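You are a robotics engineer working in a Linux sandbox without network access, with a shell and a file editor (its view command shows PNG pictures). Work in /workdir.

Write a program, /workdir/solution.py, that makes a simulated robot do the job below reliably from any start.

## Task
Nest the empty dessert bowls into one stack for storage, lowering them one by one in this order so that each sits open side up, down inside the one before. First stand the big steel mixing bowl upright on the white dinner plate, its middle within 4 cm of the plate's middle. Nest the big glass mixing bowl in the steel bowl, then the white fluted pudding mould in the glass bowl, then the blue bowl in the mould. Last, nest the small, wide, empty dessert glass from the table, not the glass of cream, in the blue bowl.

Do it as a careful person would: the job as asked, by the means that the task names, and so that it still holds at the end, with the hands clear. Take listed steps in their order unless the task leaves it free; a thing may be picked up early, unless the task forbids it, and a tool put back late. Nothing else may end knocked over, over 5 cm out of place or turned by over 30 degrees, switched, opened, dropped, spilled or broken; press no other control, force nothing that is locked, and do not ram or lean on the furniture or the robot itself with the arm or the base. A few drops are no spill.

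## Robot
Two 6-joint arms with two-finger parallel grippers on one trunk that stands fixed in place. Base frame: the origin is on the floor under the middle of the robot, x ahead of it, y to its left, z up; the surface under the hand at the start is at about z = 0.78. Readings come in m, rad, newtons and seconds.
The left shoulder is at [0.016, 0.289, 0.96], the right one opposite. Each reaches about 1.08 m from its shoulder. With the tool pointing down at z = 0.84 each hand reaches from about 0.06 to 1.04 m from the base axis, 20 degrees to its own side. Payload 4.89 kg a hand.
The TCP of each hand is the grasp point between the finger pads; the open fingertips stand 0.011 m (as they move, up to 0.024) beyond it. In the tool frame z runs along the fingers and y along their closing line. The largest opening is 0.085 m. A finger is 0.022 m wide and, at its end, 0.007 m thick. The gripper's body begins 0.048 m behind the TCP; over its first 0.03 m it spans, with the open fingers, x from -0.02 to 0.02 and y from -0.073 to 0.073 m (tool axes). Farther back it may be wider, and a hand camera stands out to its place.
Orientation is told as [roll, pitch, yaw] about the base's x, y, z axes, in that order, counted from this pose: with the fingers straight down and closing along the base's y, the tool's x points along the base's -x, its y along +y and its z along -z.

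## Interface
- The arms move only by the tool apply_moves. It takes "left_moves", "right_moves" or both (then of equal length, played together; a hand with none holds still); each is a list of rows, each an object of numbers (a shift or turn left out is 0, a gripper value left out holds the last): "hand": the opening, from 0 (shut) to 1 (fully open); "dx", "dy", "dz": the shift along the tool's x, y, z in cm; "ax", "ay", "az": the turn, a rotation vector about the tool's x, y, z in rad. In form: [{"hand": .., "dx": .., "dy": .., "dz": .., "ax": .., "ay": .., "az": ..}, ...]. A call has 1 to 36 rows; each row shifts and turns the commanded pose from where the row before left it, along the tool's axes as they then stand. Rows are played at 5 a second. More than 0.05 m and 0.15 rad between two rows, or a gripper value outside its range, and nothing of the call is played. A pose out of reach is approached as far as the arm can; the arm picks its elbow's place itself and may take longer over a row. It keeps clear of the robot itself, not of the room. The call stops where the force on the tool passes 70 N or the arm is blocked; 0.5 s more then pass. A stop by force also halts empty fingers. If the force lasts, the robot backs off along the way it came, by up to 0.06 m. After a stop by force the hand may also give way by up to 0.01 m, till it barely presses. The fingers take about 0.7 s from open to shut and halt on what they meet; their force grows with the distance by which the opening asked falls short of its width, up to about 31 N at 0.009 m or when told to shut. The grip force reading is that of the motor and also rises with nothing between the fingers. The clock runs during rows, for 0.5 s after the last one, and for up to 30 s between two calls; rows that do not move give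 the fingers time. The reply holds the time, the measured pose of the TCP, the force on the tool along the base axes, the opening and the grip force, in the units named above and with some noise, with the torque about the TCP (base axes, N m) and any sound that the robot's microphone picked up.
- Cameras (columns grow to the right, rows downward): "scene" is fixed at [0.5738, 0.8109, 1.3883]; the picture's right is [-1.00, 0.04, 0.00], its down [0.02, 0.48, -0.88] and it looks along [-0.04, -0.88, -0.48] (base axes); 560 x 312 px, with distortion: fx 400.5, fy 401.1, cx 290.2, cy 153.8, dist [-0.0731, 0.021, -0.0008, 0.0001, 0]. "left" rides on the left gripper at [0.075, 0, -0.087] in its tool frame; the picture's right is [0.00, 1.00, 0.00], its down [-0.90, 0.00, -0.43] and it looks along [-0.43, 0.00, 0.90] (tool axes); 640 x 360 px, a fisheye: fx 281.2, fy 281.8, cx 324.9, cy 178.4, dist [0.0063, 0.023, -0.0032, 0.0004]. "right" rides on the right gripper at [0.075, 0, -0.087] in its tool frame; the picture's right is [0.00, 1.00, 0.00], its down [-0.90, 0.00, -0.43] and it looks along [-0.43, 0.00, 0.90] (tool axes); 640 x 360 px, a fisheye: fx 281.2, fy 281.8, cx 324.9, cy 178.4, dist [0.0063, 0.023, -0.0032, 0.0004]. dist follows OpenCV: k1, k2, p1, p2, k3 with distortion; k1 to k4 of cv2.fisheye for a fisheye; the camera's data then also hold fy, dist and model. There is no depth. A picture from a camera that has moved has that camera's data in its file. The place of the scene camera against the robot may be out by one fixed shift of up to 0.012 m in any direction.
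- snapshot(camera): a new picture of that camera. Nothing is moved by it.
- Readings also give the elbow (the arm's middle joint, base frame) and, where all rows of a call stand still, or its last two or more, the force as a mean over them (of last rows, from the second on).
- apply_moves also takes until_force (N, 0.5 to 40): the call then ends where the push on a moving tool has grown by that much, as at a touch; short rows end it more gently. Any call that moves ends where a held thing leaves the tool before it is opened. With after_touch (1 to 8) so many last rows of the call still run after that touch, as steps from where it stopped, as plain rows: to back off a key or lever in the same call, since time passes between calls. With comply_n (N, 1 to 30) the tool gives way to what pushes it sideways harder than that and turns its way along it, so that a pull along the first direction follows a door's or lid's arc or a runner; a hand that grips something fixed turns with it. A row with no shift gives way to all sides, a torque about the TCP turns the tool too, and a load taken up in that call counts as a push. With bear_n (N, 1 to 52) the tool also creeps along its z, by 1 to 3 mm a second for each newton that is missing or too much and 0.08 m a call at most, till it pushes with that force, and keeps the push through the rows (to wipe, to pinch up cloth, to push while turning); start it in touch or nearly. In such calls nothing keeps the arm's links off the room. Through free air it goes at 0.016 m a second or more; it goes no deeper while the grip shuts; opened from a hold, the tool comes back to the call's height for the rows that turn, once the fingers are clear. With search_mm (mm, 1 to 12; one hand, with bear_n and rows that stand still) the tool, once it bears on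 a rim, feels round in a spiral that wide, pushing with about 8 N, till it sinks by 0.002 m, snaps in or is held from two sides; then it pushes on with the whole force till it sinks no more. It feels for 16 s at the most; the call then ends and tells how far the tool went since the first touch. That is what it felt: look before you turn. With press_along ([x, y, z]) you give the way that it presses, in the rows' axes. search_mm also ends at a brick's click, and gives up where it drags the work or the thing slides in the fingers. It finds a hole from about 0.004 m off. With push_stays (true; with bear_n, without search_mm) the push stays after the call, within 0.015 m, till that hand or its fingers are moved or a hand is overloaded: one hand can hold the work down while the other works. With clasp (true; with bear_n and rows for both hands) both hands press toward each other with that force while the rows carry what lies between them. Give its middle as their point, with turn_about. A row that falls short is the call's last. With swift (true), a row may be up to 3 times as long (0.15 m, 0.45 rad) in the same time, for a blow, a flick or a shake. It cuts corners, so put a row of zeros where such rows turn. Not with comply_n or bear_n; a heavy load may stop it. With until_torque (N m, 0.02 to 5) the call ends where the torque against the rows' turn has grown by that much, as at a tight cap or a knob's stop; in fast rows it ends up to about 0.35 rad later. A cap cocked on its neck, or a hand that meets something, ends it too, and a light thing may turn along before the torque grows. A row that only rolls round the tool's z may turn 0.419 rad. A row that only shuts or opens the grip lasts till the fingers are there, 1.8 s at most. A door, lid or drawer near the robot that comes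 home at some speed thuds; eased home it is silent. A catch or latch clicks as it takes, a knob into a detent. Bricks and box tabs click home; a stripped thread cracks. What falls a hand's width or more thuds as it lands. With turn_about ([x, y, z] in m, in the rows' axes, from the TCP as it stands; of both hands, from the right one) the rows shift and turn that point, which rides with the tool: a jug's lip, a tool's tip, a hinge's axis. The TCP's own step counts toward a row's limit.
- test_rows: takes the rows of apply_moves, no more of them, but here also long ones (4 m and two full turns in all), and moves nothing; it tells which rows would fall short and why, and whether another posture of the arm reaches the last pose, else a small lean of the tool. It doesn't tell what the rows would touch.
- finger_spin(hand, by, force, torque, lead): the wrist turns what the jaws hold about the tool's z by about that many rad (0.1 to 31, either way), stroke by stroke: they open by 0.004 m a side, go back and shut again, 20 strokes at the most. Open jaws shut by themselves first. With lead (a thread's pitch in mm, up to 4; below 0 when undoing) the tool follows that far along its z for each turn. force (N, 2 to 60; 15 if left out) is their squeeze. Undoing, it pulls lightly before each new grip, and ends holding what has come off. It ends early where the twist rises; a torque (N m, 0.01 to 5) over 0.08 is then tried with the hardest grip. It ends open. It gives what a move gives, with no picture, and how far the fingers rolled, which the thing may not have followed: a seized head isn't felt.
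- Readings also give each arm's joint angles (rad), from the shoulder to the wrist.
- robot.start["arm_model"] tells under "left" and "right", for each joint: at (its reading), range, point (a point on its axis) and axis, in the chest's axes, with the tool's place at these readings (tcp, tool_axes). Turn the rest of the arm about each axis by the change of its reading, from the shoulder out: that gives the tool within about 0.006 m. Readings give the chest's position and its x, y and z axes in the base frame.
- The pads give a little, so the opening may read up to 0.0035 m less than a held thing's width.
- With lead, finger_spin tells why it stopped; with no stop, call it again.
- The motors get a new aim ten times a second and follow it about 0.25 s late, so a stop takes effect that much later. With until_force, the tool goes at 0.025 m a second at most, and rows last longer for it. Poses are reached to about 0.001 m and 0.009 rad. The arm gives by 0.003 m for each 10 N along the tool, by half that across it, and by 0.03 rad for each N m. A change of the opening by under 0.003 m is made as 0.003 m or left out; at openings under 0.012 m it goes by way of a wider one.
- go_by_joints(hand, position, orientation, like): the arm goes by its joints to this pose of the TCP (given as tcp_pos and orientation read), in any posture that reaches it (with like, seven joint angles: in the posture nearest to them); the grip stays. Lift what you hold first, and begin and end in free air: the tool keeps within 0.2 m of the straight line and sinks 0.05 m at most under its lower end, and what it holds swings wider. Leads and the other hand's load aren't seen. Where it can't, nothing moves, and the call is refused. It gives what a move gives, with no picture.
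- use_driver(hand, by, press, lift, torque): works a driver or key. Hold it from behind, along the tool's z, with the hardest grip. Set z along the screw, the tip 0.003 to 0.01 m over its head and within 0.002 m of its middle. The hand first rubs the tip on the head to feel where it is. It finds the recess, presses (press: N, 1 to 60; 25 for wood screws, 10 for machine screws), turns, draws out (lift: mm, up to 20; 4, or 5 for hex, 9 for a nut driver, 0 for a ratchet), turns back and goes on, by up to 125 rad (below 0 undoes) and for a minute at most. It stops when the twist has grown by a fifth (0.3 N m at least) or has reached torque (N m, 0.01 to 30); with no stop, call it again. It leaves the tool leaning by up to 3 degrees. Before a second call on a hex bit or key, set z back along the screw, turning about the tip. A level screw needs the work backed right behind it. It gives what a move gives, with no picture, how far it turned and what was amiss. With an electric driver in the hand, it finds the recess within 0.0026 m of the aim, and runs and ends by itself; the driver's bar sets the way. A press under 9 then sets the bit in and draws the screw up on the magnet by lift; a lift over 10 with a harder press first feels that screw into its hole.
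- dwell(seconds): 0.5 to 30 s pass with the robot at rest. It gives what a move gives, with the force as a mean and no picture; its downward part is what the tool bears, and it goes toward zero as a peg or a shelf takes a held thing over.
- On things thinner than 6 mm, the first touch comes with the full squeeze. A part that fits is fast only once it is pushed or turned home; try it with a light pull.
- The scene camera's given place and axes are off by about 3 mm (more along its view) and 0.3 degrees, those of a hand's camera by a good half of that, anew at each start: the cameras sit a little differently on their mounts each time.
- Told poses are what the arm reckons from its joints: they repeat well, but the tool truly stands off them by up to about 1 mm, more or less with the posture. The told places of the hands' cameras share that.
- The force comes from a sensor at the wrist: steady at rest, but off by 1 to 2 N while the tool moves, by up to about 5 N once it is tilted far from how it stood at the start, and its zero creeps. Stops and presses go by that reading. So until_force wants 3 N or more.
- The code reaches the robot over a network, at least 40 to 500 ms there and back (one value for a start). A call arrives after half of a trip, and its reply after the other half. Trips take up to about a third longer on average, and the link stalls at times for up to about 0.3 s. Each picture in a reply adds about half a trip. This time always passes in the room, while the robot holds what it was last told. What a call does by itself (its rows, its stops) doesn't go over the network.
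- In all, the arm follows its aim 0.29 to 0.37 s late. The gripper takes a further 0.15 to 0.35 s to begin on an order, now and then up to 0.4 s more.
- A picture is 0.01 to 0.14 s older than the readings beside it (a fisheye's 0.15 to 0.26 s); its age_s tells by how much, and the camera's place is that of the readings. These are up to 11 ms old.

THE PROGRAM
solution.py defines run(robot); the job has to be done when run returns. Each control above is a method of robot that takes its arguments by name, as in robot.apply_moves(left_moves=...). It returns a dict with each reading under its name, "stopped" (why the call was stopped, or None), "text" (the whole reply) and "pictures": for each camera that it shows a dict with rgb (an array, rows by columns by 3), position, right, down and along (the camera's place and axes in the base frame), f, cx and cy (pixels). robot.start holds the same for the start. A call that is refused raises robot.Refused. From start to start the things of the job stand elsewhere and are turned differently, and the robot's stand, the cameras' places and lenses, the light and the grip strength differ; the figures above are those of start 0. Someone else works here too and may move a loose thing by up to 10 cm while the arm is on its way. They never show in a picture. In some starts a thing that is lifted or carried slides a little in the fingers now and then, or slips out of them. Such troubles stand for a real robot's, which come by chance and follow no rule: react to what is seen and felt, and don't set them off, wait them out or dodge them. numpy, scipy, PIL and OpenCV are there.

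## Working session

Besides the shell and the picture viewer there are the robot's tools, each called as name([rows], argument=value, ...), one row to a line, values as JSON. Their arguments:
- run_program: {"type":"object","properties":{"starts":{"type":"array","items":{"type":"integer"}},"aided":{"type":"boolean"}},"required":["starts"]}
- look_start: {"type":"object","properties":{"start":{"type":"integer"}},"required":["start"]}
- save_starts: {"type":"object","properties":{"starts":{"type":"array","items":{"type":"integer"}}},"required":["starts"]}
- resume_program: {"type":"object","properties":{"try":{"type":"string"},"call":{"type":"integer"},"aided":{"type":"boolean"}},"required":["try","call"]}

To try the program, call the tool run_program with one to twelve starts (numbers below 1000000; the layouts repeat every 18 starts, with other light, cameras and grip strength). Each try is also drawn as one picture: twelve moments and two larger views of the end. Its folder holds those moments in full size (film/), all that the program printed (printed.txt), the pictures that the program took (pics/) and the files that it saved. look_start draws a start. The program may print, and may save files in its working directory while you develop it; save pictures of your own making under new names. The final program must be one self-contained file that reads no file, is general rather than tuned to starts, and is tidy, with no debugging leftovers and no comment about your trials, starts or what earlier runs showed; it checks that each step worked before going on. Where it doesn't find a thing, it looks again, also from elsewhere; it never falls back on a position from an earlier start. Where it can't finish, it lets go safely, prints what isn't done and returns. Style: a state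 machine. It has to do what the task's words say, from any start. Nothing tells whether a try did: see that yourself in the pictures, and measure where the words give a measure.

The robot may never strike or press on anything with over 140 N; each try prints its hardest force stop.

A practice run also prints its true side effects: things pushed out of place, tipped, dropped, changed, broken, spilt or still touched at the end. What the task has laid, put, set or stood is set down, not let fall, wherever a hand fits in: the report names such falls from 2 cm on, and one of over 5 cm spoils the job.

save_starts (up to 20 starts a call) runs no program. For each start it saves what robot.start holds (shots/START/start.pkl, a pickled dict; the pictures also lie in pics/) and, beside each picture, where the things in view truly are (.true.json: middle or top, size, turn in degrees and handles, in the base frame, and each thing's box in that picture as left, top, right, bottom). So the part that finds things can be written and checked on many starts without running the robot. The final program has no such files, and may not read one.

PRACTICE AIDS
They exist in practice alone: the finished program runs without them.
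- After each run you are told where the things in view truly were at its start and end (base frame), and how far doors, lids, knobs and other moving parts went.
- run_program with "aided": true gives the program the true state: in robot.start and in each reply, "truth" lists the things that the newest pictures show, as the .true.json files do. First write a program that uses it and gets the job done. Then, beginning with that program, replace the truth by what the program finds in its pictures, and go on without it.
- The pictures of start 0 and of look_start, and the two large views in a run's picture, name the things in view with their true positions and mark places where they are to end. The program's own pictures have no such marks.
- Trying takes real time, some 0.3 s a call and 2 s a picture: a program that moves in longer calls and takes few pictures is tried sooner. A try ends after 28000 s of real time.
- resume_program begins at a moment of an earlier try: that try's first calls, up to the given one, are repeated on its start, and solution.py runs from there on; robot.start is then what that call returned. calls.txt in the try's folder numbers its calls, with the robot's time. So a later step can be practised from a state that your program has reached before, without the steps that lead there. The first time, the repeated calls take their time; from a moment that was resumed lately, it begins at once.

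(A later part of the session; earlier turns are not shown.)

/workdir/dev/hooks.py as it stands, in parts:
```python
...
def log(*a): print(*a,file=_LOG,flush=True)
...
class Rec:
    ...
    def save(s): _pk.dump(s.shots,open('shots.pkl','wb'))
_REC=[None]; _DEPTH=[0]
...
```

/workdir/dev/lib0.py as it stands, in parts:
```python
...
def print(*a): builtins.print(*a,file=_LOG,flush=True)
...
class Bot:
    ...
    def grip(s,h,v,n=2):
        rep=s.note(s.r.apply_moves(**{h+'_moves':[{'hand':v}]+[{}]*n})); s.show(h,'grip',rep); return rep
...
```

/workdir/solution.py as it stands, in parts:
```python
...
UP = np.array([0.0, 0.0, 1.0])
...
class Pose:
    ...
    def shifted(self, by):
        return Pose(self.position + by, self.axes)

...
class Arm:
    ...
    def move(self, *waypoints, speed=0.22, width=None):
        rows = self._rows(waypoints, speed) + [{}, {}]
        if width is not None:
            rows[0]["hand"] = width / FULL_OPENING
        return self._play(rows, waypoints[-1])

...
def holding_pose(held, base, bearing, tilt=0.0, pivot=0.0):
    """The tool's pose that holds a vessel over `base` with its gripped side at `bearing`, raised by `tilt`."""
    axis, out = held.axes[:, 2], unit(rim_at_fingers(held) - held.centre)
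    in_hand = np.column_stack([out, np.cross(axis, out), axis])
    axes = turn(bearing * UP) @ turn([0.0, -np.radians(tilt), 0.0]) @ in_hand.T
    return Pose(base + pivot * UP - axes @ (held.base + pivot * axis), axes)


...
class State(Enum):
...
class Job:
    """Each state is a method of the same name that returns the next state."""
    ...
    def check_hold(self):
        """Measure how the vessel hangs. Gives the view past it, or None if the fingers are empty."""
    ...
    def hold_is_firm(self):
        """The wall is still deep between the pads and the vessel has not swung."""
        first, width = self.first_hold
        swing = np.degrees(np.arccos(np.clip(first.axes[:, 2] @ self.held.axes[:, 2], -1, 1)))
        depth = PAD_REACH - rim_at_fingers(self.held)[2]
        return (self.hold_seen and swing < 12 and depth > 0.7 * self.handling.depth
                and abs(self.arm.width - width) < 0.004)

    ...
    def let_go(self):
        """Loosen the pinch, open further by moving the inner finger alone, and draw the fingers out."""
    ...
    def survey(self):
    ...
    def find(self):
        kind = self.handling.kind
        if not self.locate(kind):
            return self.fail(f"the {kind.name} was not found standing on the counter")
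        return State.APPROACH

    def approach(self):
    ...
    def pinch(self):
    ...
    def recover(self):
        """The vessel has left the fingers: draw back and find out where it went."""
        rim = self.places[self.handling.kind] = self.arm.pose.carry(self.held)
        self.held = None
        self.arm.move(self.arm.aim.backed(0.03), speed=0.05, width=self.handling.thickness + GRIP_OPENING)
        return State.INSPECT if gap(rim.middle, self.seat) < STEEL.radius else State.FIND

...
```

```bash
cd /workdir && cat src/p4_job*
```

```text
# ---------------------------------------------------------------- the state machine

PARKING = (0.36, 0.42, 1.18)             # of the left hand, which has no part in the job
SURVEY_SPOTS = (((0.62, -0.28, 1.18), 1.3), ((0.50, -0.12, 1.18), 0.0),
                ((0.63, -0.08, 1.18), -1.3), ((0.80, -0.25, 1.10), 0.0))
SEARCH_SPOTS = (((0.88, -0.12, 1.08), 0.0), ((0.62, 0.10, 1.15), 0.5), ((0.45, 0.08, 1.15), 0.9),
                ((0.42, -0.15, 1.15), 0.0), ((0.48, -0.40, 1.15), -0.3), ((0.78, -0.40, 1.12), -0.3))
MOST_VISITS = 6                          # to one state, for one vessel
LEVEL_TILT, PASSABLE_TILT = 7.0, 20.0    # degrees
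HIGH_Z = 1.12                            # a held vessel passes over everything on the counter
NUDGES = (0.0, 0.004, -0.004, 0.0)       # toward the gripped side, for each try at seating a vessel
PLATE_OFFSET = 0.025                     # of the steel bowl's middle; the task allows 0.04


class State(Enum):
    SURVEY = auto()
    FIND = auto()
    APPROACH = auto()
    PINCH = auto()
    LIFT = auto()
    PUT_BACK = auto()
    CARRY = auto()
    SEEK_STACK = auto()
    ALIGN = auto()
    LOWER = auto()
    RELEASE = auto()
    INSPECT = auto()
    LEVEL = auto()
    RECOVER = auto()
    GIVE_UP = auto()
    DONE = auto()


class Job:
    """Each state is a method of the same name that returns the next state."""

    def __init__(self, robot):
        self.robot = robot
        self.arm = Arm(robot, "right")
        self.mount = np.zeros(6)
        self.places = {}             # kind -> its rim as last seen
        self.nested = 0              # how many vessels of ORDER are in the stack
        self.visits = Counter()
        self.shunned = []            # bearings at which a pinch of this vessel failed
        self.grip = None             # bearing, side and extra lean of the planned pinch
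        self.held = None             # the held vessel's rim in the tool's frame
        self.first_hold = None       # the same, and the opening, right after the pinch
        self.hold_seen = False       # whether the last picture showed that rim
        self.home = None             # a free spot for it on the table
        self.bearing = None          # of its gripped side over the stack
        self.trouble = ""

    def run(self):
        state = State.SURVEY
        while state is not State.DONE:
            self.visits[state] += 1
            if self.visits[state] > MOST_VISITS:
                state = self.fail(f"the step {state.name} did not succeed in {MOST_VISITS} tries")
            try:
                state = getattr(self, state.name.lower())()
            except self.robot.Refused as refusal:
                state = State.DONE if state is State.GIVE_UP else self.fail(f"a call was refused: {refusal}")
        if self.nested < len(ORDER):
            left = ", ".join(handling.kind.name for handling in ORDER[self.nested:])
            print(f"Not done: {self.trouble}. Not in the stack: {left}.")
        else:
            print("Done: all five vessels are nested on the plate.")

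    def fail(self, trouble):
        self.trouble = trouble
        return State.GIVE_UP

    # ---- what is known

    @property
    def handling(self):
        return ORDER[self.nested]

    @property
    def stack(self):
        return [PLATE] + [handling.kind for handling in ORDER[:self.nested]]

    @property
    def others(self):
        return [rim for kind, rim in self.places.items() if kind != self.handling.kind]

    @property
    def seat(self):
        """Where the foot of the vessel in turn comes to rest."""
        height = TABLE_Z + sum(handling.seat for handling in ORDER[:self.nested + 1])
        return np.array([*self.places[self.handling.host].middle[:2], height])

    # ---- looking

    def look(self):
        return self.arm.look(self.mount)

    def look_from(self, pose, width=None):
        self.travel(self.arm.within_reach(pose), width)
        return self.look()

    def travel(self, goal, width=None):
        """Take the empty hand to a pose by way of the free space over the things."""
        here = self.arm.aim
        if here.position[2] < TRAVEL_Z - 0.005:
            self.arm.move(self.arm.within_reach(here.backed_to(TRAVEL_Z)))
        over = goal.backed_to(TRAVEL_Z)
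        return self.arm.move(*([goal] if goal.position[2] >= TRAVEL_Z else [over, goal]), width=width)

    def note(self, views, kind, **region):
        """Seek a thing on the table in these views and note its place; True if it was found."""
        taken = [rim for other, rim in self.places.items() if other != kind]
        rim = find_upright(views, kind, taken, **region)
        if rim:
            self.places[kind] = rim
        return rim is not None

    def locate(self, kind):
        """Look for a thing from above its last place, then from all over the counter."""
        if kind in self.places:
            last = np.array([*self.places[kind].middle[:2], TABLE_Z + kind.height])
            yaw = float(np.arctan2(*(last - self.arm.joint_points[0])[1::-1]))
            view = self.look_from(viewpoint(last, yaw, 0.3), FULL_OPENING)
            if self.note([view], kind, around=last, span=0.15):
                self.watch_neighbours(view, kind)
                return True
            del self.places[kind]
        for spot in SEARCH_SPOTS:
            if self.note([self.look_from(Pose.pointing_down(*spot), FULL_OPENING)], kind):
                return self.locate(kind)
        return False

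    def watch_neighbours(self, view, target):
        """Follow any other loose thing in this view that is no longer where it was."""
        for kind, rim in list(self.places.items()):
            if kind != target and kind not in self.stack:
                again = fit_rim([view], rim, (0.004, 0.004, 0.0))
                if again.seen > 0.6 and not again.sure():
                    self.note([view], kind, around=rim.centre, span=0.12)

    def move_stack(self, rim):
        """Note a new place of the stack's outermost rim; what lies in it goes along."""
        shift = (rim.centre - self.places[rim.kind].centre) * [1, 1, 0]
        for kind in self.stack[self.stack.index(rim.kind):]:
            self.places[kind] = replace(self.places[kind], centre=self.places[kind].centre + shift)

    def follow_stack(self, views):
        """Refit the stack's outermost rim; False if its place is in view but it is not there."""
        rim = fit_rim(views, self.places[self.stack[:2][-1]], (0.004, 0.004, 0.0))
        if rim.sure(0.12):
            self.move_stack(rim)
        return rim.sure(0.12) or rim.seen < 0.15

    def check_hold(self):
        """Measure how the vessel hangs. Gives the view past it, or None if the fingers are empty."""
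        if self.arm.emptied:
            return None
        view, pose = self.look(), self.arm.pose
        rim = fit_held(view, pose, self.held)
        self.hold_seen = rim.sure(0.2)
        if self.hold_seen:
            self.held = pose.hold(rim)
        return view if rim.kind.colour == "clear" else view.without(shell_points(pose.carry(self.held)))

    def hold_is_firm(self):
        """The wall is still deep between the pads and the vessel has not swung."""
        first, width = self.first_hold
        swing = np.degrees(np.arccos(np.clip(first.axes[:, 2] @ self.held.axes[:, 2], -1, 1)))
        depth = PAD_REACH - rim_at_fingers(self.held)[2]
        return (self.hold_seen and swing < 12 and depth > 0.7 * self.handling.depth
                and abs(self.arm.width - width) < 0.004)

    def seated_pose(self):
        nudge = NUDGES[min(self.visits[State.LOWER], len(NUDGES)) - 1] * level_direction(self.bearing)
        return holding_pose(self.held, self.seat + nudge, self.bearing, self.handling.tilt, self.handling.pivot)

    def let_go(self):
        """Loosen the pinch, open further by moving the inner finger alone, and draw the fingers out."""
        arm = self.arm
        inward = np.sign(self.held.centre[1]) * arm.aim.axes[:, 1]
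        self.places[self.handling.kind], self.held = arm.pose.carry(self.held), None
        arm.set_width(max(0.0125, arm.width + 0.006))
        arm.open_toward(arm.aim.shifted(0.006 * inward), arm.width + 0.012)
        arm.move(arm.aim.backed(self.handling.depth + 0.012), speed=0.05)

    # ---- states

    def survey(self):
        Arm(self.robot, "left").move(Pose.pointing_down(PARKING))
        views = [self.look_from(Pose.pointing_down(*spot), FULL_OPENING) for spot in SURVEY_SPOTS]
        for kind in KINDS:
            self.note(views, kind)
        self.mount = calibrate(views, [rim for kind, rim in self.places.items() if kind != BLENDER])
        for view in views:
            view.remount(self.mount)
        self.places = {kind: fit_rim(views, rim, (0.003, 0.003, 0.0)) for kind, rim in self.places.items()}
        for kind in KINDS:
            if kind not in self.places and not self.locate(kind) and kind == PLATE:
                return self.fail("the plate was not found")
        return State.FIND

    def find(self):
        kind = self.handling.kind
        if not self.locate(kind):
            return self.fail(f"the {kind.name} was not found standing on the counter")
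        return State.APPROACH

    def approach(self):
        handling = self.handling
        self.grip = plan_grip(self.arm, handling, self.places[handling.kind], self.others, self.shunned)
        if self.grip is None:
            return self.fail(f"the hand cannot get at the {handling.kind.name}")
        above = grip_pose(handling, self.places[handling.kind], *self.grip).backed(handling.depth + 0.02)
        if not self.travel(above, handling.thickness + GRIP_OPENING):
            self.shunned.append(self.grip[0])
            return State.FIND
        rim = fit_rim([self.look()], self.places[handling.kind], (0.003, 0.003, 0.0))
        if not rim.sure():
            return State.FIND
        self.places[handling.kind] = rim
        return State.PINCH

    def pinch(self):
        arm, handling = self.arm, self.handling
        goal = grip_pose(handling, self.places[handling.kind], *self.grip)
        above = goal.backed(handling.depth + 0.01)
        arm.move(above, speed=0.05)
        if arm.feel(goal, 4.0):
            arm.set_width(0.0)
            if abs(arm.width - handling.thickness) < 0.6 * handling.thickness:
                self.held = arm.pose.hold(self.places[handling.kind])
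                self.first_hold = self.held, arm.width
                return State.LIFT
            arm.set_width(handling.thickness + GRIP_OPENING)
        self.shunned.append(self.grip[0])
        arm.move(above, speed=0.05)
        return State.FIND

    def lift(self):
        arm = self.arm
        aside = plan_aside(arm, self.held, self.others)
        self.home = self.places[self.handling.kind].base + aside
        unloaded, raised = arm.upward_force, arm.aim.shifted(TRIAL_LIFT * UP)
        arrived = arm.move(raised, raised.shifted(aside), speed=0.06)
        if self.check_hold() is None:
            return State.RECOVER
        borne = unloaded - arm.upward_force
        if arrived and self.hold_is_firm() and borne > 0.75 * self.handling.weight - 1.5:
            return State.CARRY
        return State.PUT_BACK

    def put_back(self):
        """Stand the vessel on its free spot again, as level as the wrist allows."""
        arm = self.arm
        options = [holding_pose(self.held, self.home, self.grip[0], tilt) for tilt in range(0, 45, 5)]
        goal = next((pose for pose in options if pose.axes[2, 2] < -np.cos(np.radians(35))), options[-1])
        if gap(arm.aim.position, goal.position) > 0.08:
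            arm.move(arm.aim.at_height(HIGH_Z), arm.within_reach(goal.at_height(HIGH_Z)), speed=0.15)
        if not arm.emptied:
            arm.move(goal.at_height(np.clip(arm.aim.position[2], goal.position[2] + 0.015, goal.position[2] + 0.05)),
                     speed=0.12)
        if not arm.emptied:
            arm.feel(goal.shifted(-0.015 * UP), self.handling.touch)
        if arm.emptied:
            return State.RECOVER
        self.let_go()
        return State.FIND

    def carry(self):
        plan = plan_carry(self.arm, self.handling, self.held, self.seat, self.others)
        if plan is None:
            self.shunned.append(self.grip[0])
            return State.PUT_BACK
        self.bearing, (raised, over_stack) = plan
        arrived = self.arm.move(raised, speed=0.15)
        if self.check_hold() is None:
            return State.RECOVER
        if gap(self.arm.pose.carry(self.held).base, self.home) < 0.1 and not (arrived and self.hold_is_firm()):
            return State.PUT_BACK
        self.arm.move(over_stack, speed=0.18)
        return State.ALIGN

    def seek_stack(self):
        """Hold the vessel aside, so that the camera sees where the stack has gone."""
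        arm, last = self.arm, self.places[self.stack[:2][-1]]
        for distance in (0.16, 0.24, 0.08):
            aside = last.base - (self.handling.wall + distance) * level_direction(self.bearing)
            arm.move(arm.aim.at_height(HIGH_Z),
                     arm.within_reach(holding_pose(self.held, aside, self.bearing).at_height(HIGH_Z)), speed=0.15)
            view = self.check_hold()
            if view is None:
                return State.RECOVER
            rim = find_upright([view], last.kind, [], around=last.centre, span=0.15, floor=last.base[2])
            if rim:
                self.move_stack(rim)
                return State.CARRY
        return self.fail(f"the {last.kind.name} was not found again")

    def align(self):
        """Bring the vessel down to a little over its seat, gripped side raised."""
        view = self.check_hold()
        if view is None:
            return State.RECOVER
        if not self.follow_stack([view]) and self.visits[State.SEEK_STACK] < 2:
            return State.SEEK_STACK
        self.arm.move(self.seated_pose().shifted(0.04 * UP), speed=0.1)
        return State.LOWER

    def lower(self):
        arm = self.arm
        view = self.check_hold()
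        if view is None:
            return State.RECOVER
        if not self.follow_stack([view]) and self.visits[State.SEEK_STACK] < 2:
            return State.SEEK_STACK
        goal = self.seated_pose()
        arm.move(goal.at_height(max(arm.aim.position[2], goal.position[2] + 0.02)), speed=0.05)
        if not arm.emptied:
            arm.feel(goal.shifted(-0.02 * UP), self.handling.touch)
        if arm.emptied:
            return State.RECOVER
        if arm.pose.position[2] < goal.position[2] + (0.012 if self.visits[State.LOWER] < len(NUDGES) else 0.025):
            return State.RELEASE
        arm.move(arm.aim.shifted(0.025 * UP), speed=0.06)
        return State.LOWER

    def release(self):
        self.let_go()
        return State.INSPECT

    def inspect(self):
        """Measure from two sides how the vessel sits in the stack."""
        handling, kind = self.handling, self.handling.kind
        top = np.array([*self.seat[:2], TABLE_Z + STEEL.height])
        views = [self.look_from(viewpoint(top, 0.0, 0.25, sideways), FULL_OPENING) for sideways in (0.17, -0.17)]
        if self.nested:
            self.follow_stack(views)
        last, seat = self.places[kind], self.seat
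        level = Rim(kind, seat + kind.height * UP, turn(np.arctan2(last.axes[1, 0], last.axes[0, 0]) * UP))
        rim = best_fit(views, [fit_rim(views, start, (0.005, 0.005, 0.002), (0.08, 0.08, 0.0), 0.08,
                                       seat + handling.pivot * UP) for start in (last, level)])
        if not rim.sure():
            return State.FIND
        self.places[kind] = rim
        if kind == STEEL:
            self.follow_stack([view.without(shell_points(rim)) for view in views])
            if gap(rim.middle, self.seat) > PLATE_OFFSET:
                return State.APPROACH
        if rim.tilt > LEVEL_TILT and self.visits[State.LEVEL] < 3:
            return State.LEVEL
        if rim.tilt > PASSABLE_TILT or rim.base[2] > seat[2] + 0.025:
            return self.fail(f"the {kind.name} does not sit down in the {handling.host.name}")
        self.nested += 1
        self.visits.clear()
        self.shunned.clear()
        return State.FIND if self.nested < len(ORDER) else State.DONE

    def level(self):
        """Press the high side of a leaning vessel's rim down with shut fingers."""
        arm, handling = self.arm, self.handling
        rim = self.places[handling.kind]
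        out = -unit(rim.axes[:, 2] * [1, 1, 0])
        high = rim.centre + handling.wall * unit(out - rim.axes[:, 2] * (out @ rim.axes[:, 2]))
        level = self.seat + (rim.kind.height + 0.003) * UP + (handling.wall - 0.0045) * out
        yaw = np.arctan(-out[0] / (out[1] + 1e-9))
        start, end = (Pose.pointing_down(tip + PAD_REACH * UP, yaw) for tip in (high, level))
        self.travel(start.shifted(0.012 * UP), 0.0)
        arm.feel(end, 12.0, speed=0.012)
        arm.move(arm.aim.shifted(0.02 * UP), speed=0.05)
        return State.INSPECT

    def recover(self):
        """The vessel has left the fingers: draw back and find out where it went."""
        rim = self.places[self.handling.kind] = self.arm.pose.carry(self.held)
        self.held = None
        self.arm.move(self.arm.aim.backed(0.03), speed=0.05, width=self.handling.thickness + GRIP_OPENING)
        return State.INSPECT if gap(rim.middle, self.seat) < STEEL.radius else State.FIND

    def give_up(self):
        if self.held is not None:
            self.put_back()
        self.travel(self.arm.within_reach(self.arm.aim.backed_to(HIGH_Z)))
        return State.DONE


def run(robot):
    Job(robot).run()
```

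```bash
cd /workdir && cat dev/hooks.py dev/build.sh dev/dig.py dev/ld.py dev/t3.py dev/ex6.py
```

```text
# ---- development hooks
import pickle as _pk, time as _tm, traceback as _tb
_LOG=open('log.txt','w')
def log(*a): print(*a,file=_LOG,flush=True)
def _f(v,n=1,k=1000): return '['+' '.join(f'{x*k:.{n}f}' for x in v)+']'
class Rec:
    def __init__(s,robot):
        s._r=robot; s.start=robot.start; s.Refused=robot.Refused; s.truth={}; s.n=0; s.shots=[]; s._note(robot.start); s.tag=''; s.last=robot.start; s.job=None
    def _note(s,rep):
        s.fresh={}
        for t in rep.get('truth') or []:
            if 'centre' in t: s.truth[t['name']]=t; s.fresh[t['name']]=t
    def __getattr__(s,name):
        f=getattr(s._r,name)
        def call(**kw):
            rep=f(**kw); s.n+=1
            if name=='snapshot':
                s._note(rep)
                pic=dict(rep['pictures'][kw['camera']]); pic['rgb']=cv2.imencode('.png',pic['rgb'][:,:,::-1])[1]
                j=s.job; tup=lambda r:r and (r.kind.name,r.centre,r.axes)
                s.shots.append(dict(n=s.n,tag=s.tag,pic=pic,truth=dict(s.fresh),read={k:v for k,v in s.last.items() if k.startswith('right_')},mount=j.mount,held=tup(j.held),places=[tup(r) for r in j.places.values()]))
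            elif name=='test_rows':
                if 'fall short' in rep['text']: log('  test',rep['text'][:200])
            elif 'right_tcp_pos' in rep:
                s.last=rep
                log(f"  {s.n} t{rep['time_s']} {_f(rep['right_tcp_pos'],0)} {_f(rep['right_orientation'],0,57.3)} F{rep['right_contact_force']} w{rep['right_gripper_width']*1000:.1f} g{rep['right_finger_force']:.0f} {(rep['stopped'] or '').replace('stopped in row','row').replace('the force on the tool changed','TOUCH')[:75]}".replace(', ',' '),*[l[:120] for l in rep['text'].split('\n') if 'sound' in l or 'heard' in l or 'short' in l])
            return rep
        return call
    def save(s): _pk.dump(s.shots,open('shots.pkl','wb'))
_REC=[None]; _DEPTH=[0]
def _say(what,r):
    t=_REC[0].fresh.get(r.kind.name)
    log(f"    {what} #{len(_REC[0].shots)-1} {r.kind.name[:7]} {_f(r.centre,0)} tilt {r.tilt:.1f} sup {r.support:.2f} seen {r.seen:.2f}"+(f" | err {_f(r.middle-t['centre'])} true tilt {t['tilt']}" if t else ''))
def _wrap(name,quiet=False):
    f=globals()[name]
    def g(*a,**k):
        _DEPTH[0]+=1; t0=_tm.process_time()
        try: r=f(*a,**k)
        finally: _DEPTH[0]-=1
        if not _DEPTH[0] and not _REC[0].tag.startswith('SURVEY'):
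            if isinstance(r,Rim):
                if not(_REC[0].tag.startswith('FIND') and name=='fit_rim' and (r.seen<0.6 or r.sure())): _say(name[:4],r)
            elif name.startswith('plan') or name.startswith('find'): log('    '+name,(np.round(r[0]*57.3),_f(r[1][0].position,0),_f(r[1][-1].position,0)) if name=='plan_carry' and r else r,f'{_tm.process_time()-t0:.1f}s')
        return r
    globals()[name]=g
for _n in ('fit_held','fit_rim','find_upright','calibrate','plan_grip','plan_aside','plan_carry'): _wrap(_n)
def _state(name):
    f=getattr(Job,name)
    def g(self):
        _REC[0].tag=f'{name.upper()} {self.handling.kind.name[:7]}'; log('==',_REC[0].tag); return f(self)
    setattr(Job,name,g)
for _s in State:
    if _s is not State.DONE: _state(_s.name.lower())
_firm=Job.hold_is_firm
def _firm2(self):
    r=_firm(self); log(f"    firm {r} swing {np.degrees(np.arccos(min(1,self.first_hold[0].axes[:,2]@self.held.axes[:,2]))):.1f} at {_f(rim_at_fingers(self.held))}"); return r
Job.hold_is_firm=_firm2
def run(robot):
    r=_REC[0]=Rec(robot); r.job=Job(r)
    try: r.job.run()
    except Exception: log(_tb.format_exc()); print('CRASH',_tb.format_exc()[-300:])
    finally: r.save()
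#!/bin/bash
cd /workdir
if [ "$1" = final ]; then cat src/p*.py > solution.py; else cat src/p*.py dev/hooks.py > solution.py; fi
(cd /tmp && PYTHONPATH=/workdir:$PYTHONPATH python -B -c "import solution") && python -m pyflakes solution.py 2>/dev/null | grep -v redefinition
#!/usr/bin/env python
"""digest of run logs"""
import sys,re,glob,pickle
for run in sys.argv[1:]:
    L=open(run+'/log.txt').read().split('\n'); print('##',run,open(run+'/printed.txt').read().strip()[-200:])
    line=''; cur=None; st=''
    for l in L:
        if l.startswith('=='):
            _,st,nm=l.split(' ',2)
            if nm!=cur:
                if line: print(line)
                line=nm[:5]+':'; cur=nm
            if st not in('SURVEY','APPROACH','PINCH','ALIGN','RELEASE'): line+=' '+{'FIND':'F','LIFT':'Li','CARRY':'C','LOWER':'Lo','INSPECT':'I'}.get(st,st)
        m=re.match(r'\s+(fit_|find) #(\d+) (.{7}).* tilt ([\d.]+) sup ([\d.]+) seen ([\d.]+)(?: \| err \[(.*)\] true tilt (\d+))?',l)
        if m:
            own=m[3][:5]==cur[:5]
            if m[7]:
                e=[float(x) for x in m[7].split()]
                bad=max(map(abs,e))>5 or (own and abs(float(m[4])-int(m[8]))>4)
                if bad and (st!='INSPECT' or not own): line+=f'<#{m[2]} {m[3][:5]} e{[round(x) for x in e]} t{m[4]}/{m[8]} s{m[5]}>'
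            if st=='INSPECT' and own: line+=f'(t{float(m[4]):.0f}/{m[8]}'+(f' e{[round(x) for x in e]}' if m[7] and bad else '')+')'
            if float(m[5])<0.75 and st!='FIND': line+=f'<#{m[2]} {m[3][:5]} sup{m[5]} seen{m[6]}>'
        m=re.match(r'\s+firm (\w+) swing ([\d.]+) at \[(.*)\]',l)
        if m and (m[1]=='False' or float(m[2])>4): line+=f'[{m[1]} sw{m[2]} z{m[3].split()[2]}]'
        if 'plan_grip' in l:
            m=re.search(r'\(([-\d.e]+)\), (-?1), ([\d.]+)',l); line+=f' b{float(m[1])*57.3%360:.0f}'+(f'+{m[3]}' if float(m[3]) else '') if m else ' NOGRIP'
        if 'plan_aside' in l and '[0. 0. 0.]' not in l: line+=' aside'
        if 'plan_carry' in l: m=re.search(r'\(([-\d.]+)\).*\d+ -?\d+ (\d+)\]',l); line+=f'(b{float(m[1])%360:.0f} z{m[2]})' if m else ' NOCARRY'
        m=re.match(r'\s+(\d+) t[\d.]+ \[(.*?)\] \[.*?\] F\[(.*?)\] w([\d.]+) g(\d+) (.*)',l)
        if m:
            F=[float(x) for x in m[3].split()]
            if 'TOUCH' in m[6]: line+=f' T{m[2].split()[2]}' if st in('LOWER','PUT_BACK') else f' !TOUCH@{m[1]}'
            elif m[6].strip(): line+=f' !@{m[1]}:{m[6][:90]}'
            elif st=='LOWER' and False: pass
            if max(abs(F[0]),abs(F[1]))>5 or F[2]>5: line+=f' F@{m[1]}{F}'
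            if st=='LIFT': line+=f' w{m[4]}'
        if l.startswith(('  test','Traceback')): line+=' '+l.strip()[:130]
    print(line.replace(', ',' '))
    try:
        T={}
        for s in pickle.load(open(run+'/shots.pkl','rb'))[-2:]: T.update(s['truth'])
        p=T['dinner plate']['centre']
        print('  end:',' '.join(f"{k[:5]}({(T[k]['centre'][0]-p[0])*1000:.0f},{(T[k]['centre'][1]-p[1])*1000:.0f},{T[k]['centre'][2]*1000:.0f} t{T[k]['tilt']})" for k in('steel mixing bowl','glass mixing bowl','fluted pudding mould','blue bowl','dessert glass') if k in T))
    except Exception as e: pass
import pickle,json,sys,time,glob,os
_src=''.join(open(f'/workdir/src/{n}').read() for n in sorted(os.listdir('/workdir/src')) if n.endswith('.py'))
exec(_src)
def toolof(d,h='right'): return np.array(d[h+'_tcp_pos']),Rotation.from_euler('xyz',d[h+'_orientation']).as_matrix()@DOWN,d[h+'_gripper_width']
def load(run):
    out=pickle.load(open(f'{run}/shots.pkl','rb'))
    for s in out:
        s['pic']['rgb']=np.ascontiguousarray(cv2.imdecode(s['pic']['rgb'],1)[:,:,::-1])
    return out
def view(s): return View(s['pic'],toolof(s['read']))
def draw(v,rims,col=(0,255,0),img=None,scale=1):
    if img is None: img=cv2.resize(v.lens['rgb'][:,:,::-1],None,fx=scale,fy=scale,interpolation=cv2.INTER_CUBIC).copy()
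    for r in rims:
        for loop in rim_loops(r.kind,r.centre[None],r.axes[None],48)[0][:1]:
            for p in (v.project(loop)+0.5)*scale-0.5:
                if abs(p).max()<5000: cv2.circle(img,(int(round(p[0])),int(round(p[1]))),1,col,-1)
    return img
BYNAME={k.name:k for k in KINDS}
def rimof(t): return Rim(BYNAME[t[0]],t[1],t[2])
def mview(s):
    v=view(s); v.remount(s['mount']); return v
def truerim(s,name):
    k=BYNAME[name]; t=s['truth'][name]; return Rim(k,np.array([*t['centre'][:2],t['foot_top_z'][0]+k.height]),np.eye(3))
def poseof(s): p,a,w=toolof(s['read']); return Pose(p,a)
exec(open('/workdir/dev/ld.py').read())
from collections import defaultdict
def ev(runs,verbose=False,only=None):
  E=defaultdict(list)
  for run in runs:
    S=run if isinstance(run,list) else load(run)
    for i,s in enumerate(S):
        st,nm=s['tag'].split(' ',1); k=[k for k in KINDS if k.name.startswith(nm)][0]
        if only and k.name!=only: continue
        t=s['truth'].get(k.name)
        if t is None or st=='SURVEY': continue
        v=s.setdefault('v',None) or mview(s); s['v']=v; P={p[0]:rimof(p) for p in s['places']}
        if st=='FIND':
            r=find_upright([v],k,[],around=np.array(t['centre']),span=0.05)
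            if r is None: continue
        elif st=='APPROACH':
            g=P[k.name]; g.centre[2]=TABLE_Z+k.height; r=fit_rim([v],g,(0.003,0.003,0))
        elif s['held']: r=fit_held(v,poseof(s),rimof(s['held'])); st='HELD'
        elif st=='INSPECT':
            if not S[i-1]['tag'].startswith('INSP') or (S[i-2]['tag'].startswith('INSP') and not S[i-3]['tag'].startswith('INSP')): continue
            r=fit_rim([mview(S[i-1]),v],Rim(k,np.array(t['centre'])+k.height/2*UP,P[k.name].axes),(0.005,0.005,0.002),(0.1,0.1,0),0.08)
        else: continue
        e=r.middle-t['centre']; d=unit((v.position-r.centre)*[1,1,0]); e=np.array([e@d,e@np.cross(UP,d),e[2]])*1000
        E[k.name,st].append([*e,r.tilt-t['tilt'],r.support])
        if verbose and (np.abs(e).max()>3.5 or abs(r.tilt-t['tilt'])>3): print('   ',run if isinstance(run,str) else '',i,s['tag'],np.round(E[k.name,st][-1],2))
  for key,v in E.items():
    v=np.array(v); print(key[0][:7],key[1][:4],len(v),'mean',np.round(v.mean(0)[:4],1),'max',np.round(np.abs(v).max(0)[:4],1),'sup min',round(v[:,4].min(),2))
if __name__=='__main__': ev(sys.argv[1:],True)
def run(robot):
    global ORDER
    r=_REC[0]=Rec(robot); j=r.job=Job(r); O=ORDER
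    try:
        j.survey()
        for n,sets in ((1,[(.035,16),(.040,17),(.045,18),(.050,20),(.045,21)]),(2,[(.032,13),(.040,14)]),(0,[(.045,14)])):
          j.nested=n
          for d,sl in sets:
            ORDER=tuple(replace(h,depth=d,slope=sl) if i==n else h for i,h in enumerate(O)); log('#####',n,d,sl)
            j.find(); j.approach()
            if j.pinch() is not State.LIFT: continue
            j.lift(); a=j.arm; p=a.aim
            a.move(p.shifted(0.06*UP),p.shifted(0.02*UP),p.shifted(0.05*UP),speed=0.22); j.check_hold(); j.hold_is_firm(); j.put_back()
    except Exception: log(_tb.format_exc()); print('CRASH',_tb.format_exc()[-300:])
    finally: r.save()
```

```bash
cd /workdir && cat runs/013_start4/log.txt | cut -c1-220 | head -120
```

```text
== SURVEY steel m
  1 t3.4 [607 -380 1163] [-0 0 0] F[0.0 -0.3 0.1] w85.2 g0 
  2 t7.2 [619 -280 1180] [0 -0 74] F[0.2 -0.9 0.1] w85.2 g0 
  4 t11.4 [500 -120 1180] [0 -0 0] F[0.1 -0.5 0.1] w85.2 g0 
  6 t15.4 [629 -80 1180] [-0 -0 -74] F[-0.5 -0.1 0.7] w85.2 g0 
  8 t19.4 [799 -250 1100] [0 0 -0] F[-0.7 0.0 -0.2] w85.2 g0 
== FIND steel m
  10 t31.2 [489 179 1119] [-0 -0 55] F[-0.4 0.1 0.2] w85.2 g0 
    find #4 steel m [500 190 905] tilt 0.0 sup 0.97 seen 1.00 | err [-0.4 -0.5 0.5] true tilt 0
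== APPROACH steel m
    plan_grip (np.float64(4.363323129985824), -1, 0.0) 0.1s
  13 t36.7 [453 61 949] [13 0 -20] F[-0.3 1.0 -0.1] w39.9 g0 
    fit_ #5 steel m [499 190 905] tilt 0.0 sup 0.94 seen 0.61 | err [-0.6 0.3 0.5] true tilt 0
== PINCH steel m
  15 t39.2 [454 64 939] [13 0 -20] F[-0.9 0.9 0.0] w39.9 g0 
  16 t42.6 [457 75 889] [13 0 -20] F[-0.9 0.7 0.4] w39.9 g0 
  17 t44.6 [457 75 888] [12 -0 -20] F[-0.2 0.9 0.1] w16.0 g21 
== LIFT steel m
    plan_aside [0. 0. 0.] 0.1s
  18 t47.1 [458 75 913] [13 -0 -20] F[-0.7 0.5 -3.8] w16.0 g20 
    fit_ #6 steel m [498 192 935] tilt 0.7 sup 0.84 seen 0.22 | err [-1.9 -0.3 3.1] true tilt 1
    firm True swing 0.1 at [-0.1 -1.7 -20.9]
== CARRY steel m
    plan_carry (np.float64(-89.0), '[458 76 951]', '[521 -244 951]') 0.1s
  21 t50.2 [457 75 950] [13 -0 -20] F[-1.0 1.3 -4.1] w16.0 g20 
    fit_ #7 steel m [496 193 966] tilt 0.7 sup 0.85 seen 0.25 | err [-2.1 -0.3 2.5] true tilt 1
    firm True swing 0.3 at [-0.1 -1.5 -15.1]
  23 t54.5 [521 -246 951] [12 -0 -0] F[-0.6 0.9 -3.1] w16.0 g21 
== ALIGN steel m
    fit_ #8 steel m [518 -119 963] tilt 0.8 sup 0.82 seen 0.25 | err [-0.7 0.8 0.9] true tilt 1
    fit_ #8 dinner  [519 -120 805] tilt 0.0 sup 0.89 seen 0.25 | err [-1.5 -0.3 0.5] true tilt 0
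  25 t56.8 [520 -248 939] [12 0 -0] F[-0.7 1.0 -3.1] w16.0 g20 
== LOWER steel m
    fit_ #9 steel m [519 -121 950] tilt 0.3 sup 0.90 seen 0.26 | err [-0.2 1.0 0.5] true tilt 0
    fit_ #9 dinner  [519 -120 805] tilt 0.0 sup 0.89 seen 0.24 | err [-0.8 -0.4 0.5] true tilt 0
  27 t58.8 [520 -248 939] [12 0 -0] F[-0.5 1.2 -3.1] w16.0 g21 
  28 t61.6 [522 -248 901] [12 0 0] F[-0.1 0.7 -3.1] w15.6 g21 row 11 (right hand): TOUCH by as much as was asked; the commanded pose now 
== RELEASE steel m
  29 t63.5 [521 -247 901] [12 0 -0] F[-0.5 0.6 -0.3] w21.3 g0 
  30 t65.3 [521 -242 903] [12 0 -0] F[-0.6 0.5 -0.2] w33.2 g0 
  31 t68.1 [521 -253 956] [12 0 -0] F[-0.7 0.5 -0.1] w33.2 g0 
== INSPECT steel m
  32 t70.2 [522 -268 1030] [12 0 -0] F[-0.3 0.7 -0.3] w33.2 g0 
  33 t73.4 [520 50 1069] [0 0 0] F[-0.4 -0.5 0.3] w85.2 g0 
  35 t77.0 [519 -290 1068] [0 0 0] F[-0.2 0.2 -0.4] w85.2 g0 
    fit_ #11 steel m [518 -123 912] tilt 0.5 sup 0.98 seen 0.88 | err [-0.6 0.4 0.5] true tilt 0
    fit_ #11 steel m [518 -123 912] tilt 0.5 sup 0.98 seen 0.88 | err [-0.6 0.4 0.4] true tilt 0
    fit_ #11 dinner  [519 -120 805] tilt 0.0 sup 0.95 seen 0.28 | err [-0.9 -0.5 0.5] true tilt 0
== FIND glass m
  37 t81.2 [872 -411 1093] [0 1 1] F[-0.5 -0.6 -0.3] w85.2 g0 
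    find #12 glass m [895 -412 881] tilt 0.0 sup 0.93 seen 1.00 | err [1.1 -1.9 0.5] true tilt 0
== APPROACH glass m
    plan_grip (np.float64(2.443460952792061), 1, 0.0) 0.1s
  40 t86.2 [799 -331 924] [-16 0 50] F[-1.5 -0.3 0.2] w29.6 g0 
    fit_ #13 glass m [894 -410 881] tilt 0.0 sup 0.78 seen 0.68 | err [0.0 -0.0 0.5] true tilt 0
== PINCH glass m
  42 t88.0 [800 -331 914] [-16 0 50] F[-1.7 -0.4 0.1] w29.6 g0 
  43 t91.2 [809 -339 871] [-16 0 50] F[-1.9 0.2 0.5] w29.6 g0 
  44 t93.1 [809 -338 871] [-15 0 50] F[-0.8 -0.1 0.7] w4.1 g18 
== LIFT glass m
    plan_aside [0. 0. 0.] 0.1s
  45 t95.6 [809 -339 896] [-16 0 50] F[-0.7 -0.4 -7.7] w9.2 g21 
    fit_ #14 glass m [899 -413 884] tilt 9.5 sup 0.94 seen 0.49 | err [5.6 -0.7 -4.3] true tilt 9
    firm False swing 9.9 at [0.1 -4.2 -6.1]
== PUT_BACK glass m
  47 t98.4 [804 -334 895] [-25 1 50] F[-1.7 -0.2 -7.3] w13.9 g20 
  48 t99.8 [804 -334 893] [-25 1 49] F[-1.8 0.5 -7.4] w13.3 g21 row 4 (right hand): TOUCH by as much as was asked; the commanded pose now l
  49 t101.8 [803 -334 894] [-25 0 49] F[-3.6 1.4 -1.1] w19.6 g1 
  50 t103.6 [807 -338 897] [-25 0 50] F[-4.4 1.5 -1.4] w32.5 g1 
  51 t106.2 [793 -325 939] [-25 1 50] F[-2.3 -0.6 -0.6] w32.0 g0 
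== FIND glass m
  52 t108.5 [762 -297 1031] [-25 1 50] F[-2.1 -0.3 -0.3] w32.0 g0 
  53 t111.7 [878 -410 1094] [0 0 1] F[-0.2 -0.1 0.3] w85.2 g0 
    find #15 glass m [882 -406 881] tilt 0.0 sup 0.93 seen 1.00 | err [1.1 -2.0 0.5] true tilt 0
== APPROACH glass m
    plan_grip (np.float64(2.443460952792061), 1, 0.0) 0.1s
  56 t116.7 [786 -325 925] [-16 0 50] F[-1.6 -0.2 0.3] w29.2 g0 
    fit_ #16 glass m [881 -404 881] tilt 0.0 sup 0.75 seen 0.68 | err [-0.3 0.2 0.5] true tilt 0
== PINCH glass m
  58 t118.5 [787 -325 916] [-16 0 50] F[-1.0 -0.4 0.5] w29.2 g0 
  59 t121.7 [796 -333 872] [-16 0 50] F[-1.4 0.0 0.4] w29.2 g0 
  60 t123.7 [796 -333 872] [-15 0 50] F[-4.1 -1.0 0.6] w4.4 g18 
== LIFT glass m
    plan_aside [0. 0. 0.] 0.2s
  61 t127.2 [797 -334 897] [-15 0 50] F[-1.0 -0.1 -6.1] w6.0 g20 
    fit_ #17 glass m [885 -405 882] tilt 5.3 sup 0.94 seen 0.50 | err [0.8 1.5 -3.0] true tilt 5
    firm False swing 5.5 at [0.0 2.7 3.3]
== PUT_BACK glass m
  63 t129.1 [794 -330 901] [-19 -0 49] F[-1.9 0.8 -4.6] w7.7 g21 
  64 t131.4 [793 -331 884] [-19 0 49] F[-1.5 -0.6 0.8] w5.6 g20 row 8 (right hand): TOUCH by as much as was asked; the commanded pose now l
  65 t134.1 [793 -330 881] [-20 0 49] F[-1.8 0.5 -0.1] w12.8 g0 
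  66 t135.9 [797 -334 883] [-20 0 49] F[-2.0 0.0 -0.3] w24.8 g0 
  67 t138.5 [785 -323 928] [-20 0 49] F[-1.5 -1.0 -0.2] w24.8 g0 
== FIND glass m
  68 t140.8 [757 -299 1027] [-20 0 49] F[-1.7 0.1 -0.1] w24.8 g0 
  69 t143.8 [862 -400 1094] [-1 -1 1] F[-0.6 -0.2 -0.3] w85.2 g0 
    find #18 glass m [881 -407 881] tilt 0.0 sup 0.90 seen 1.00 | err [1.3 -2.1 0.5] true tilt 0
== APPROACH glass m
    plan_grip (np.float64(2.443460952792061), 1, 0.0) 0.1s
  72 t148.8 [784 -325 922] [-17 0 50] F[-1.4 0.0 0.2] w28.7 g0 
    fit_ #19 glass m [880 -405 881] tilt 0.0 sup 0.74 seen 0.69 | err [-0.2 0.2 0.5] true tilt 0
== PINCH glass m
  74 t150.7 [785 -325 913] [-17 0 50] F[-1.7 -0.1 0.3] w28.7 g0 
  75 t153.9 [795 -334 870] [-17 0 50] F[-1.6 0.0 0.5] w28.7 g0 
  76 t155.7 [794 -334 870] [-16 0 50] F[-2.9 0.2 -0.1] w4.8 g19 
== LIFT glass m
    plan_aside [0. 0. 0.] 0.2s
  77 t158.3 [795 -333 895] [-17 0 50] F[-1.4 -0.1 -8.3] w10.4 g21 
    fit_ #20 glass m [884 -404 883] tilt 8.9 sup 0.94 seen 0.49 | err [2.9 -0.4 -4.8] true tilt 9
    firm False swing 9.8 at [0.1 -1.2 -6.2]
== PUT_BACK glass m
  79 t160.9 [791 -331 895] [-27 0 49] F[-2.9 0.0 -7.1] w15.6 g21 
  80 t162.8 [792 -331 883] [-27 0 49] F[-1.8 -0.7 -7.8] w12.8 g21 row 6 (right hand): TOUCH by as much as was asked; the commanded pose now l
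  81 t164.6 [792 -331 883] [-27 0 49] F[-3.8 1.7 -1.7] w19.2 g2 
  82 t166.4 [796 -334 886] [-27 0 49] F[-5.4 1.5 -1.3] w32.0 g2 
  83 t169.0 [780 -320 928] [-27 0 49] F[-2.1 -0.4 -0.3] w31.3 g0 
== FIND glass m
  84 t171.3 [741 -285 1030] [-27 0 49] F[-2.0 -0.5 -0.7] w31.3 g0 
  85 t174.5 [866 -406 1094] [0 0 1] F[-0.4 -0.2 -0.2] w84.8 g0 
    find #21 glass m [876 -404 881] tilt 0.0 sup 0.95 seen 1.00 | err [1.1 -1.9 0.5] true tilt 0
```

```bash
cd /workdir && grep -A4 "^== LIFT" runs/013_start4/log.txt | grep -v "^--\|LIFT\|aside" | cut -c1-160; echo; grep -A4 "^== LIFT" runs/013_start9/log.txt | grep -v "^--\|LIFT\|aside"| cut -c1-160; grep -h " g[0-9]* $" runs/01[23]*/log.txt | head -0; for r in runs/01[23]*; do echo -n "$r "; grep -A2 "^== LIFT" $r/log.txt | grep -o " w[0-9.]* g[0-9]*" | tr '\n' ' '; echo; done
```

```text
  18 t47.1 [458 75 913] [13 -0 -20] F[-0.7 0.5 -3.8] w16.0 g20 
    fit_ #6 steel m [498 192 935] tilt 0.7 sup 0.84 seen 0.22 | err [-1.9 -0.3 3.1] true tilt 1
    firm True swing 0.1 at [-0.1 -1.7 -20.9]
  45 t95.6 [809 -339 896] [-16 0 50] F[-0.7 -0.4 -7.7] w9.2 g21 
    fit_ #14 glass m [899 -413 884] tilt 9.5 sup 0.94 seen 0.49 | err [5.6 -0.7 -4.3] true tilt 9
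    firm False swing 9.9 at [0.1 -4.2 -6.1]
  61 t127.2 [797 -334 897] [-15 0 50] F[-1.0 -0.1 -6.1] w6.0 g20 
    fit_ #17 glass m [885 -405 882] tilt 5.3 sup 0.94 seen 0.50 | err [0.8 1.5 -3.0] true tilt 5
    firm False swing 5.5 at [0.0 2.7 3.3]
  77 t158.3 [795 -333 895] [-17 0 50] F[-1.4 -0.1 -8.3] w10.4 g21 
    fit_ #20 glass m [884 -404 883] tilt 8.9 sup 0.94 seen 0.49 | err [2.9 -0.4 -4.8] true tilt 9
    firm False swing 9.8 at [0.1 -1.2 -6.2]
  93 t188.9 [790 -331 896] [-16 0 50] F[-1.7 0.2 -7.1] w9.2 g21 
    fit_ #23 glass m [879 -399 884] tilt 9.0 sup 0.94 seen 0.50 | err [1.9 0.8 -3.4] true tilt 9
    firm False swing 9.6 at [0.1 0.5 -6.4]
  109 t220.0 [788 -332 897] [-16 0 50] F[-1.8 0.0 -6.8] w9.5 g21 
    fit_ #26 glass m [878 -399 885] tilt 9.2 sup 0.94 seen 0.51 | err [1.7 1.8 -3.3] true tilt 9
    firm False swing 9.7 at [0.1 0.4 -6.5]
  125 t250.3 [783 -330 897] [-16 0 50] F[-0.9 -0.1 -7.3] w9.2 g20 
    fit_ #29 glass m [874 -396 884] tilt 9.1 sup 0.95 seen 0.52 | err [1.9 0.8 -3.7] true tilt 9
    firm False swing 9.4 at [0.1 0.1 -5.9]

  24 t57.3 [424 60 913] [13 0 -20] F[0.4 -0.4 -4.0] w13.6 g23 
    fit_ #8 steel m [474 174 933] tilt 1.7 sup 0.89 seen 0.24 | err [-1.5 0.4 1.1] true tilt 1
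    firm True swing 1.5 at [-0.1 -1.7 -19.3]
  75 t151.5 [638 -309 897] [-16 0 80] F[0.5 -0.3 -8.8] w9.2 g23 
    fit_ #24 glass m [750 -330 883] tilt 8.7 sup 0.94 seen 0.47 | err [2.8 1.0 -5.2] true tilt 9
    firm False swing 9.3 at [0.0 -0.4 -3.4]
  91 t183.6 [636 -308 897] [-16 0 80] F[-0.3 -0.3 -8.2] w9.2 g23 
    fit_ #27 glass m [748 -329 883] tilt 8.6 sup 0.94 seen 0.47 | err [2.5 1.0 -4.7] true tilt 9
    firm False swing 9.4 at [0.0 -0.4 -3.2]
runs/012_start12  w14.5 g27  w5.6 g27  w11.6 g28  w4.8 g26  w4.8 g25 
runs/012_start5  w16.1 g41  w5.3 g39  w11.5 g40  w3.8 g37  w4.9 g38 
runs/012_start6  w16.0 g26  w6.5 g25  w11.8 g26  w4.9 g24  w4.9 g24 
runs/012_start7  w16.0 g31  w4.9 g29  w11.8 g31  w4.2 g27  w4.6 g28 
runs/013_start1  w16.1 g32  w4.7 g30  w11.7 g32  w3.6 g28  w4.4 g29 
runs/013_start10  w15.1 g43  w4.9 g41  w11.6 g43  w4.1 g39  w4.3 g40 
runs/013_start11  w15.9 g29  w6.0 g28  w11.6 g28  w4.4 g26  w4.4 g26 
runs/013_start13  w16.0 g37  w4.0 g34  w11.2 g37  w4.8 g33  w5.2 g35  w4.8 g35 
runs/013_start14  w16.1 g36  w5.6 g35  w11.5 g36  w4.7 g33  w4.3 g33 
runs/013_start15  w16.0 g38  w3.8 g35  w11.2 g38  w4.8 g35  w4.8 g35 
runs/013_start16  w13.7 g39  w4.2 g36  w11.8 g39  w4.9 g36  w4.6 g36 
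runs/013_start17  w13.7 g31  w4.7 g28  w11.3 g31  w4.7 g28  w5.1 g29 
runs/013_start2  w15.6 g44  w4.0 g41  w11.6 g44  w4.8 g41  w4.8 g41 
runs/013_start3  w15.6 g44  w5.7 g42  w11.7 g44  w4.8 g41  w5.1 g42 
runs/013_start4  w16.0 g20  w9.2 g21  w6.0 g20  w10.4 g21  w9.2 g21  w9.5 g21  w9.2 g20 
runs/013_start9  w13.6 g23  w9.2 g23  w9.2 g23 
```

```bash
cd /workdir && cat > dev/ex7.py <<'EOF'
def run(robot):
    global ORDER
    r=_REC[0]=Rec(robot); j=r.job=Job(r); O=ORDER
    try:
        j.survey()
        for n,sets in ((1,[(.035,16,0),(.035,16,16),(.035,16,26),(.038,16,16),(.045,20,0),(.045,20,20)]),(2,[(.035,13,0),(.035,13,14)])):
          j.nested=n
          for d,sl,tilt in sets:
            ORDER=tuple(replace(h,depth=d,slope=sl) if i==n else h for i,h in enumerate(O)); log('#####',n,d,sl,tilt)
            j.find(); j.approach()
            if j.pinch() is not State.LIFT: continue
            a=j.arm; h=j.handling; base=j.places[h.kind].base; b=j.grip[0]; start=a.aim
            def tilted(t):
                th=np.radians(t); return holding_pose(j.held,base+UP*(h.kind.foot*np.sin(th)-0.08*(1-np.cos(th))),b,t,0.08)
            way=[tilted(tilt/2),tilted(tilt)] if tilt else [start]
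            a.move(*way,speed=0.08)
            p=a.aim
            a.move(p.shifted(0.06*UP),speed=0.06); j.check_hold(); j.hold_is_firm()
            a.move(p.shifted(0.10*UP),p.shifted(0.06*UP),p.shifted(0.09*UP),p.shifted(0.06*UP),speed=0.22); j.check_hold(); j.hold_is_firm()
            if a.emptied: j.recover(); continue
            a.move(p,*way[::-1][1:],start,speed=0.04)
            j.check_hold(); j.let_go()
    except Exception: log(_tb.format_exc()); print('CRASH',_tb.format_exc()[-300:])
    finally: r.save()
EOF
cat src/p*.py dev/hooks.py dev/ex7.py > solution.py
```

```text
(no output)
```

run_program(starts=[4], aided=true)

```text
start 4: the program ran to its end; ended at 326 s after 160 calls; force stops 0; side effects: none; picture: runs/014_start4/film.png
truly, at the start (base frame, m): steel mixing bowl middle [0.5, 0.19, 0.842], turned -90.0 degrees; dinner plate middle [0.52, -0.12, 0.792], turned -90.0 degrees; glass mixing bowl middle [0.894, -0.41, 0.83], turned 6.0 degrees; steel bowl top [0.5, 0.19, 0.784], turned -90.0 degrees; fluted pudding mould middle [0.53, -0.375, 0.82], turned -3.0 degrees; glass bowl top [0.894, -0.41, 0.786], turned 6.0 degrees; blue bowl middle [1.017, -0.19, 0.811], turned 2.0 degrees; mould top [0.53, -0.375, 0.785], turned -3.0 degrees; dessert glass middle [0.67, 0.02, 0.811], turned -90.0 degrees; blue bowl top [1.017, -0.19, 0.784], turned 2.0 degrees; blender speed dial middle [0.757, 0.059, 0.857], turned to 0.0 degrees (shut 0.0, open 135.0); drinking glass middle [0.758, -0.141, 0.826], turned -90.0 degrees
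truly, at the end (base frame, m): steel mixing bowl middle [0.5, 0.19, 0.842], turned -90.0 degrees; dinner plate middle [0.52, -0.12, 0.792], turned -90.0 degrees; glass mixing bowl middle [0.889, -0.41, 0.83], turned 5.0 degrees; steel bowl top [0.5, 0.19, 0.784], turned -90.0 degrees; fluted pudding mould middle [0.53, -0.374, 0.82], turned -3.0 degrees; blue bowl middle [1.017, -0.19, 0.811], turned 2.0 degrees; mould top [0.53, -0.374, 0.785], turned -3.0 degrees; dessert glass middle [0.67, 0.02, 0.811], turned -90.0 degrees; blue bowl top [1.017, -0.19, 0.784], turned 2.0 degrees; drinking glass middle [0.758, -0.141, 0.826], turned -90.0 degrees; blender speed dial middle [0.757, 0.059, 0.857], turned to 0.0 degrees (shut 0.0, open 135.0); pulse button middle [0.763, 0.054, 0.818], slid to -0.0 (shut 0.0, open 0.003)
truly, parts that move: blender speed dial turns from 0 (shut) to 135 (open) degrees: 0 at the start, 0 to 0 on the way, 0 at the end; pulse button slides from 0 (shut) to 3 (open) mm: -0 at the start, -0 to -0 on the way, -0 at the end; jug safety pin slides from 0 (shut) to 5 (open) mm: -0 at the start, -0 to -0 on the way, -0 at the end
```

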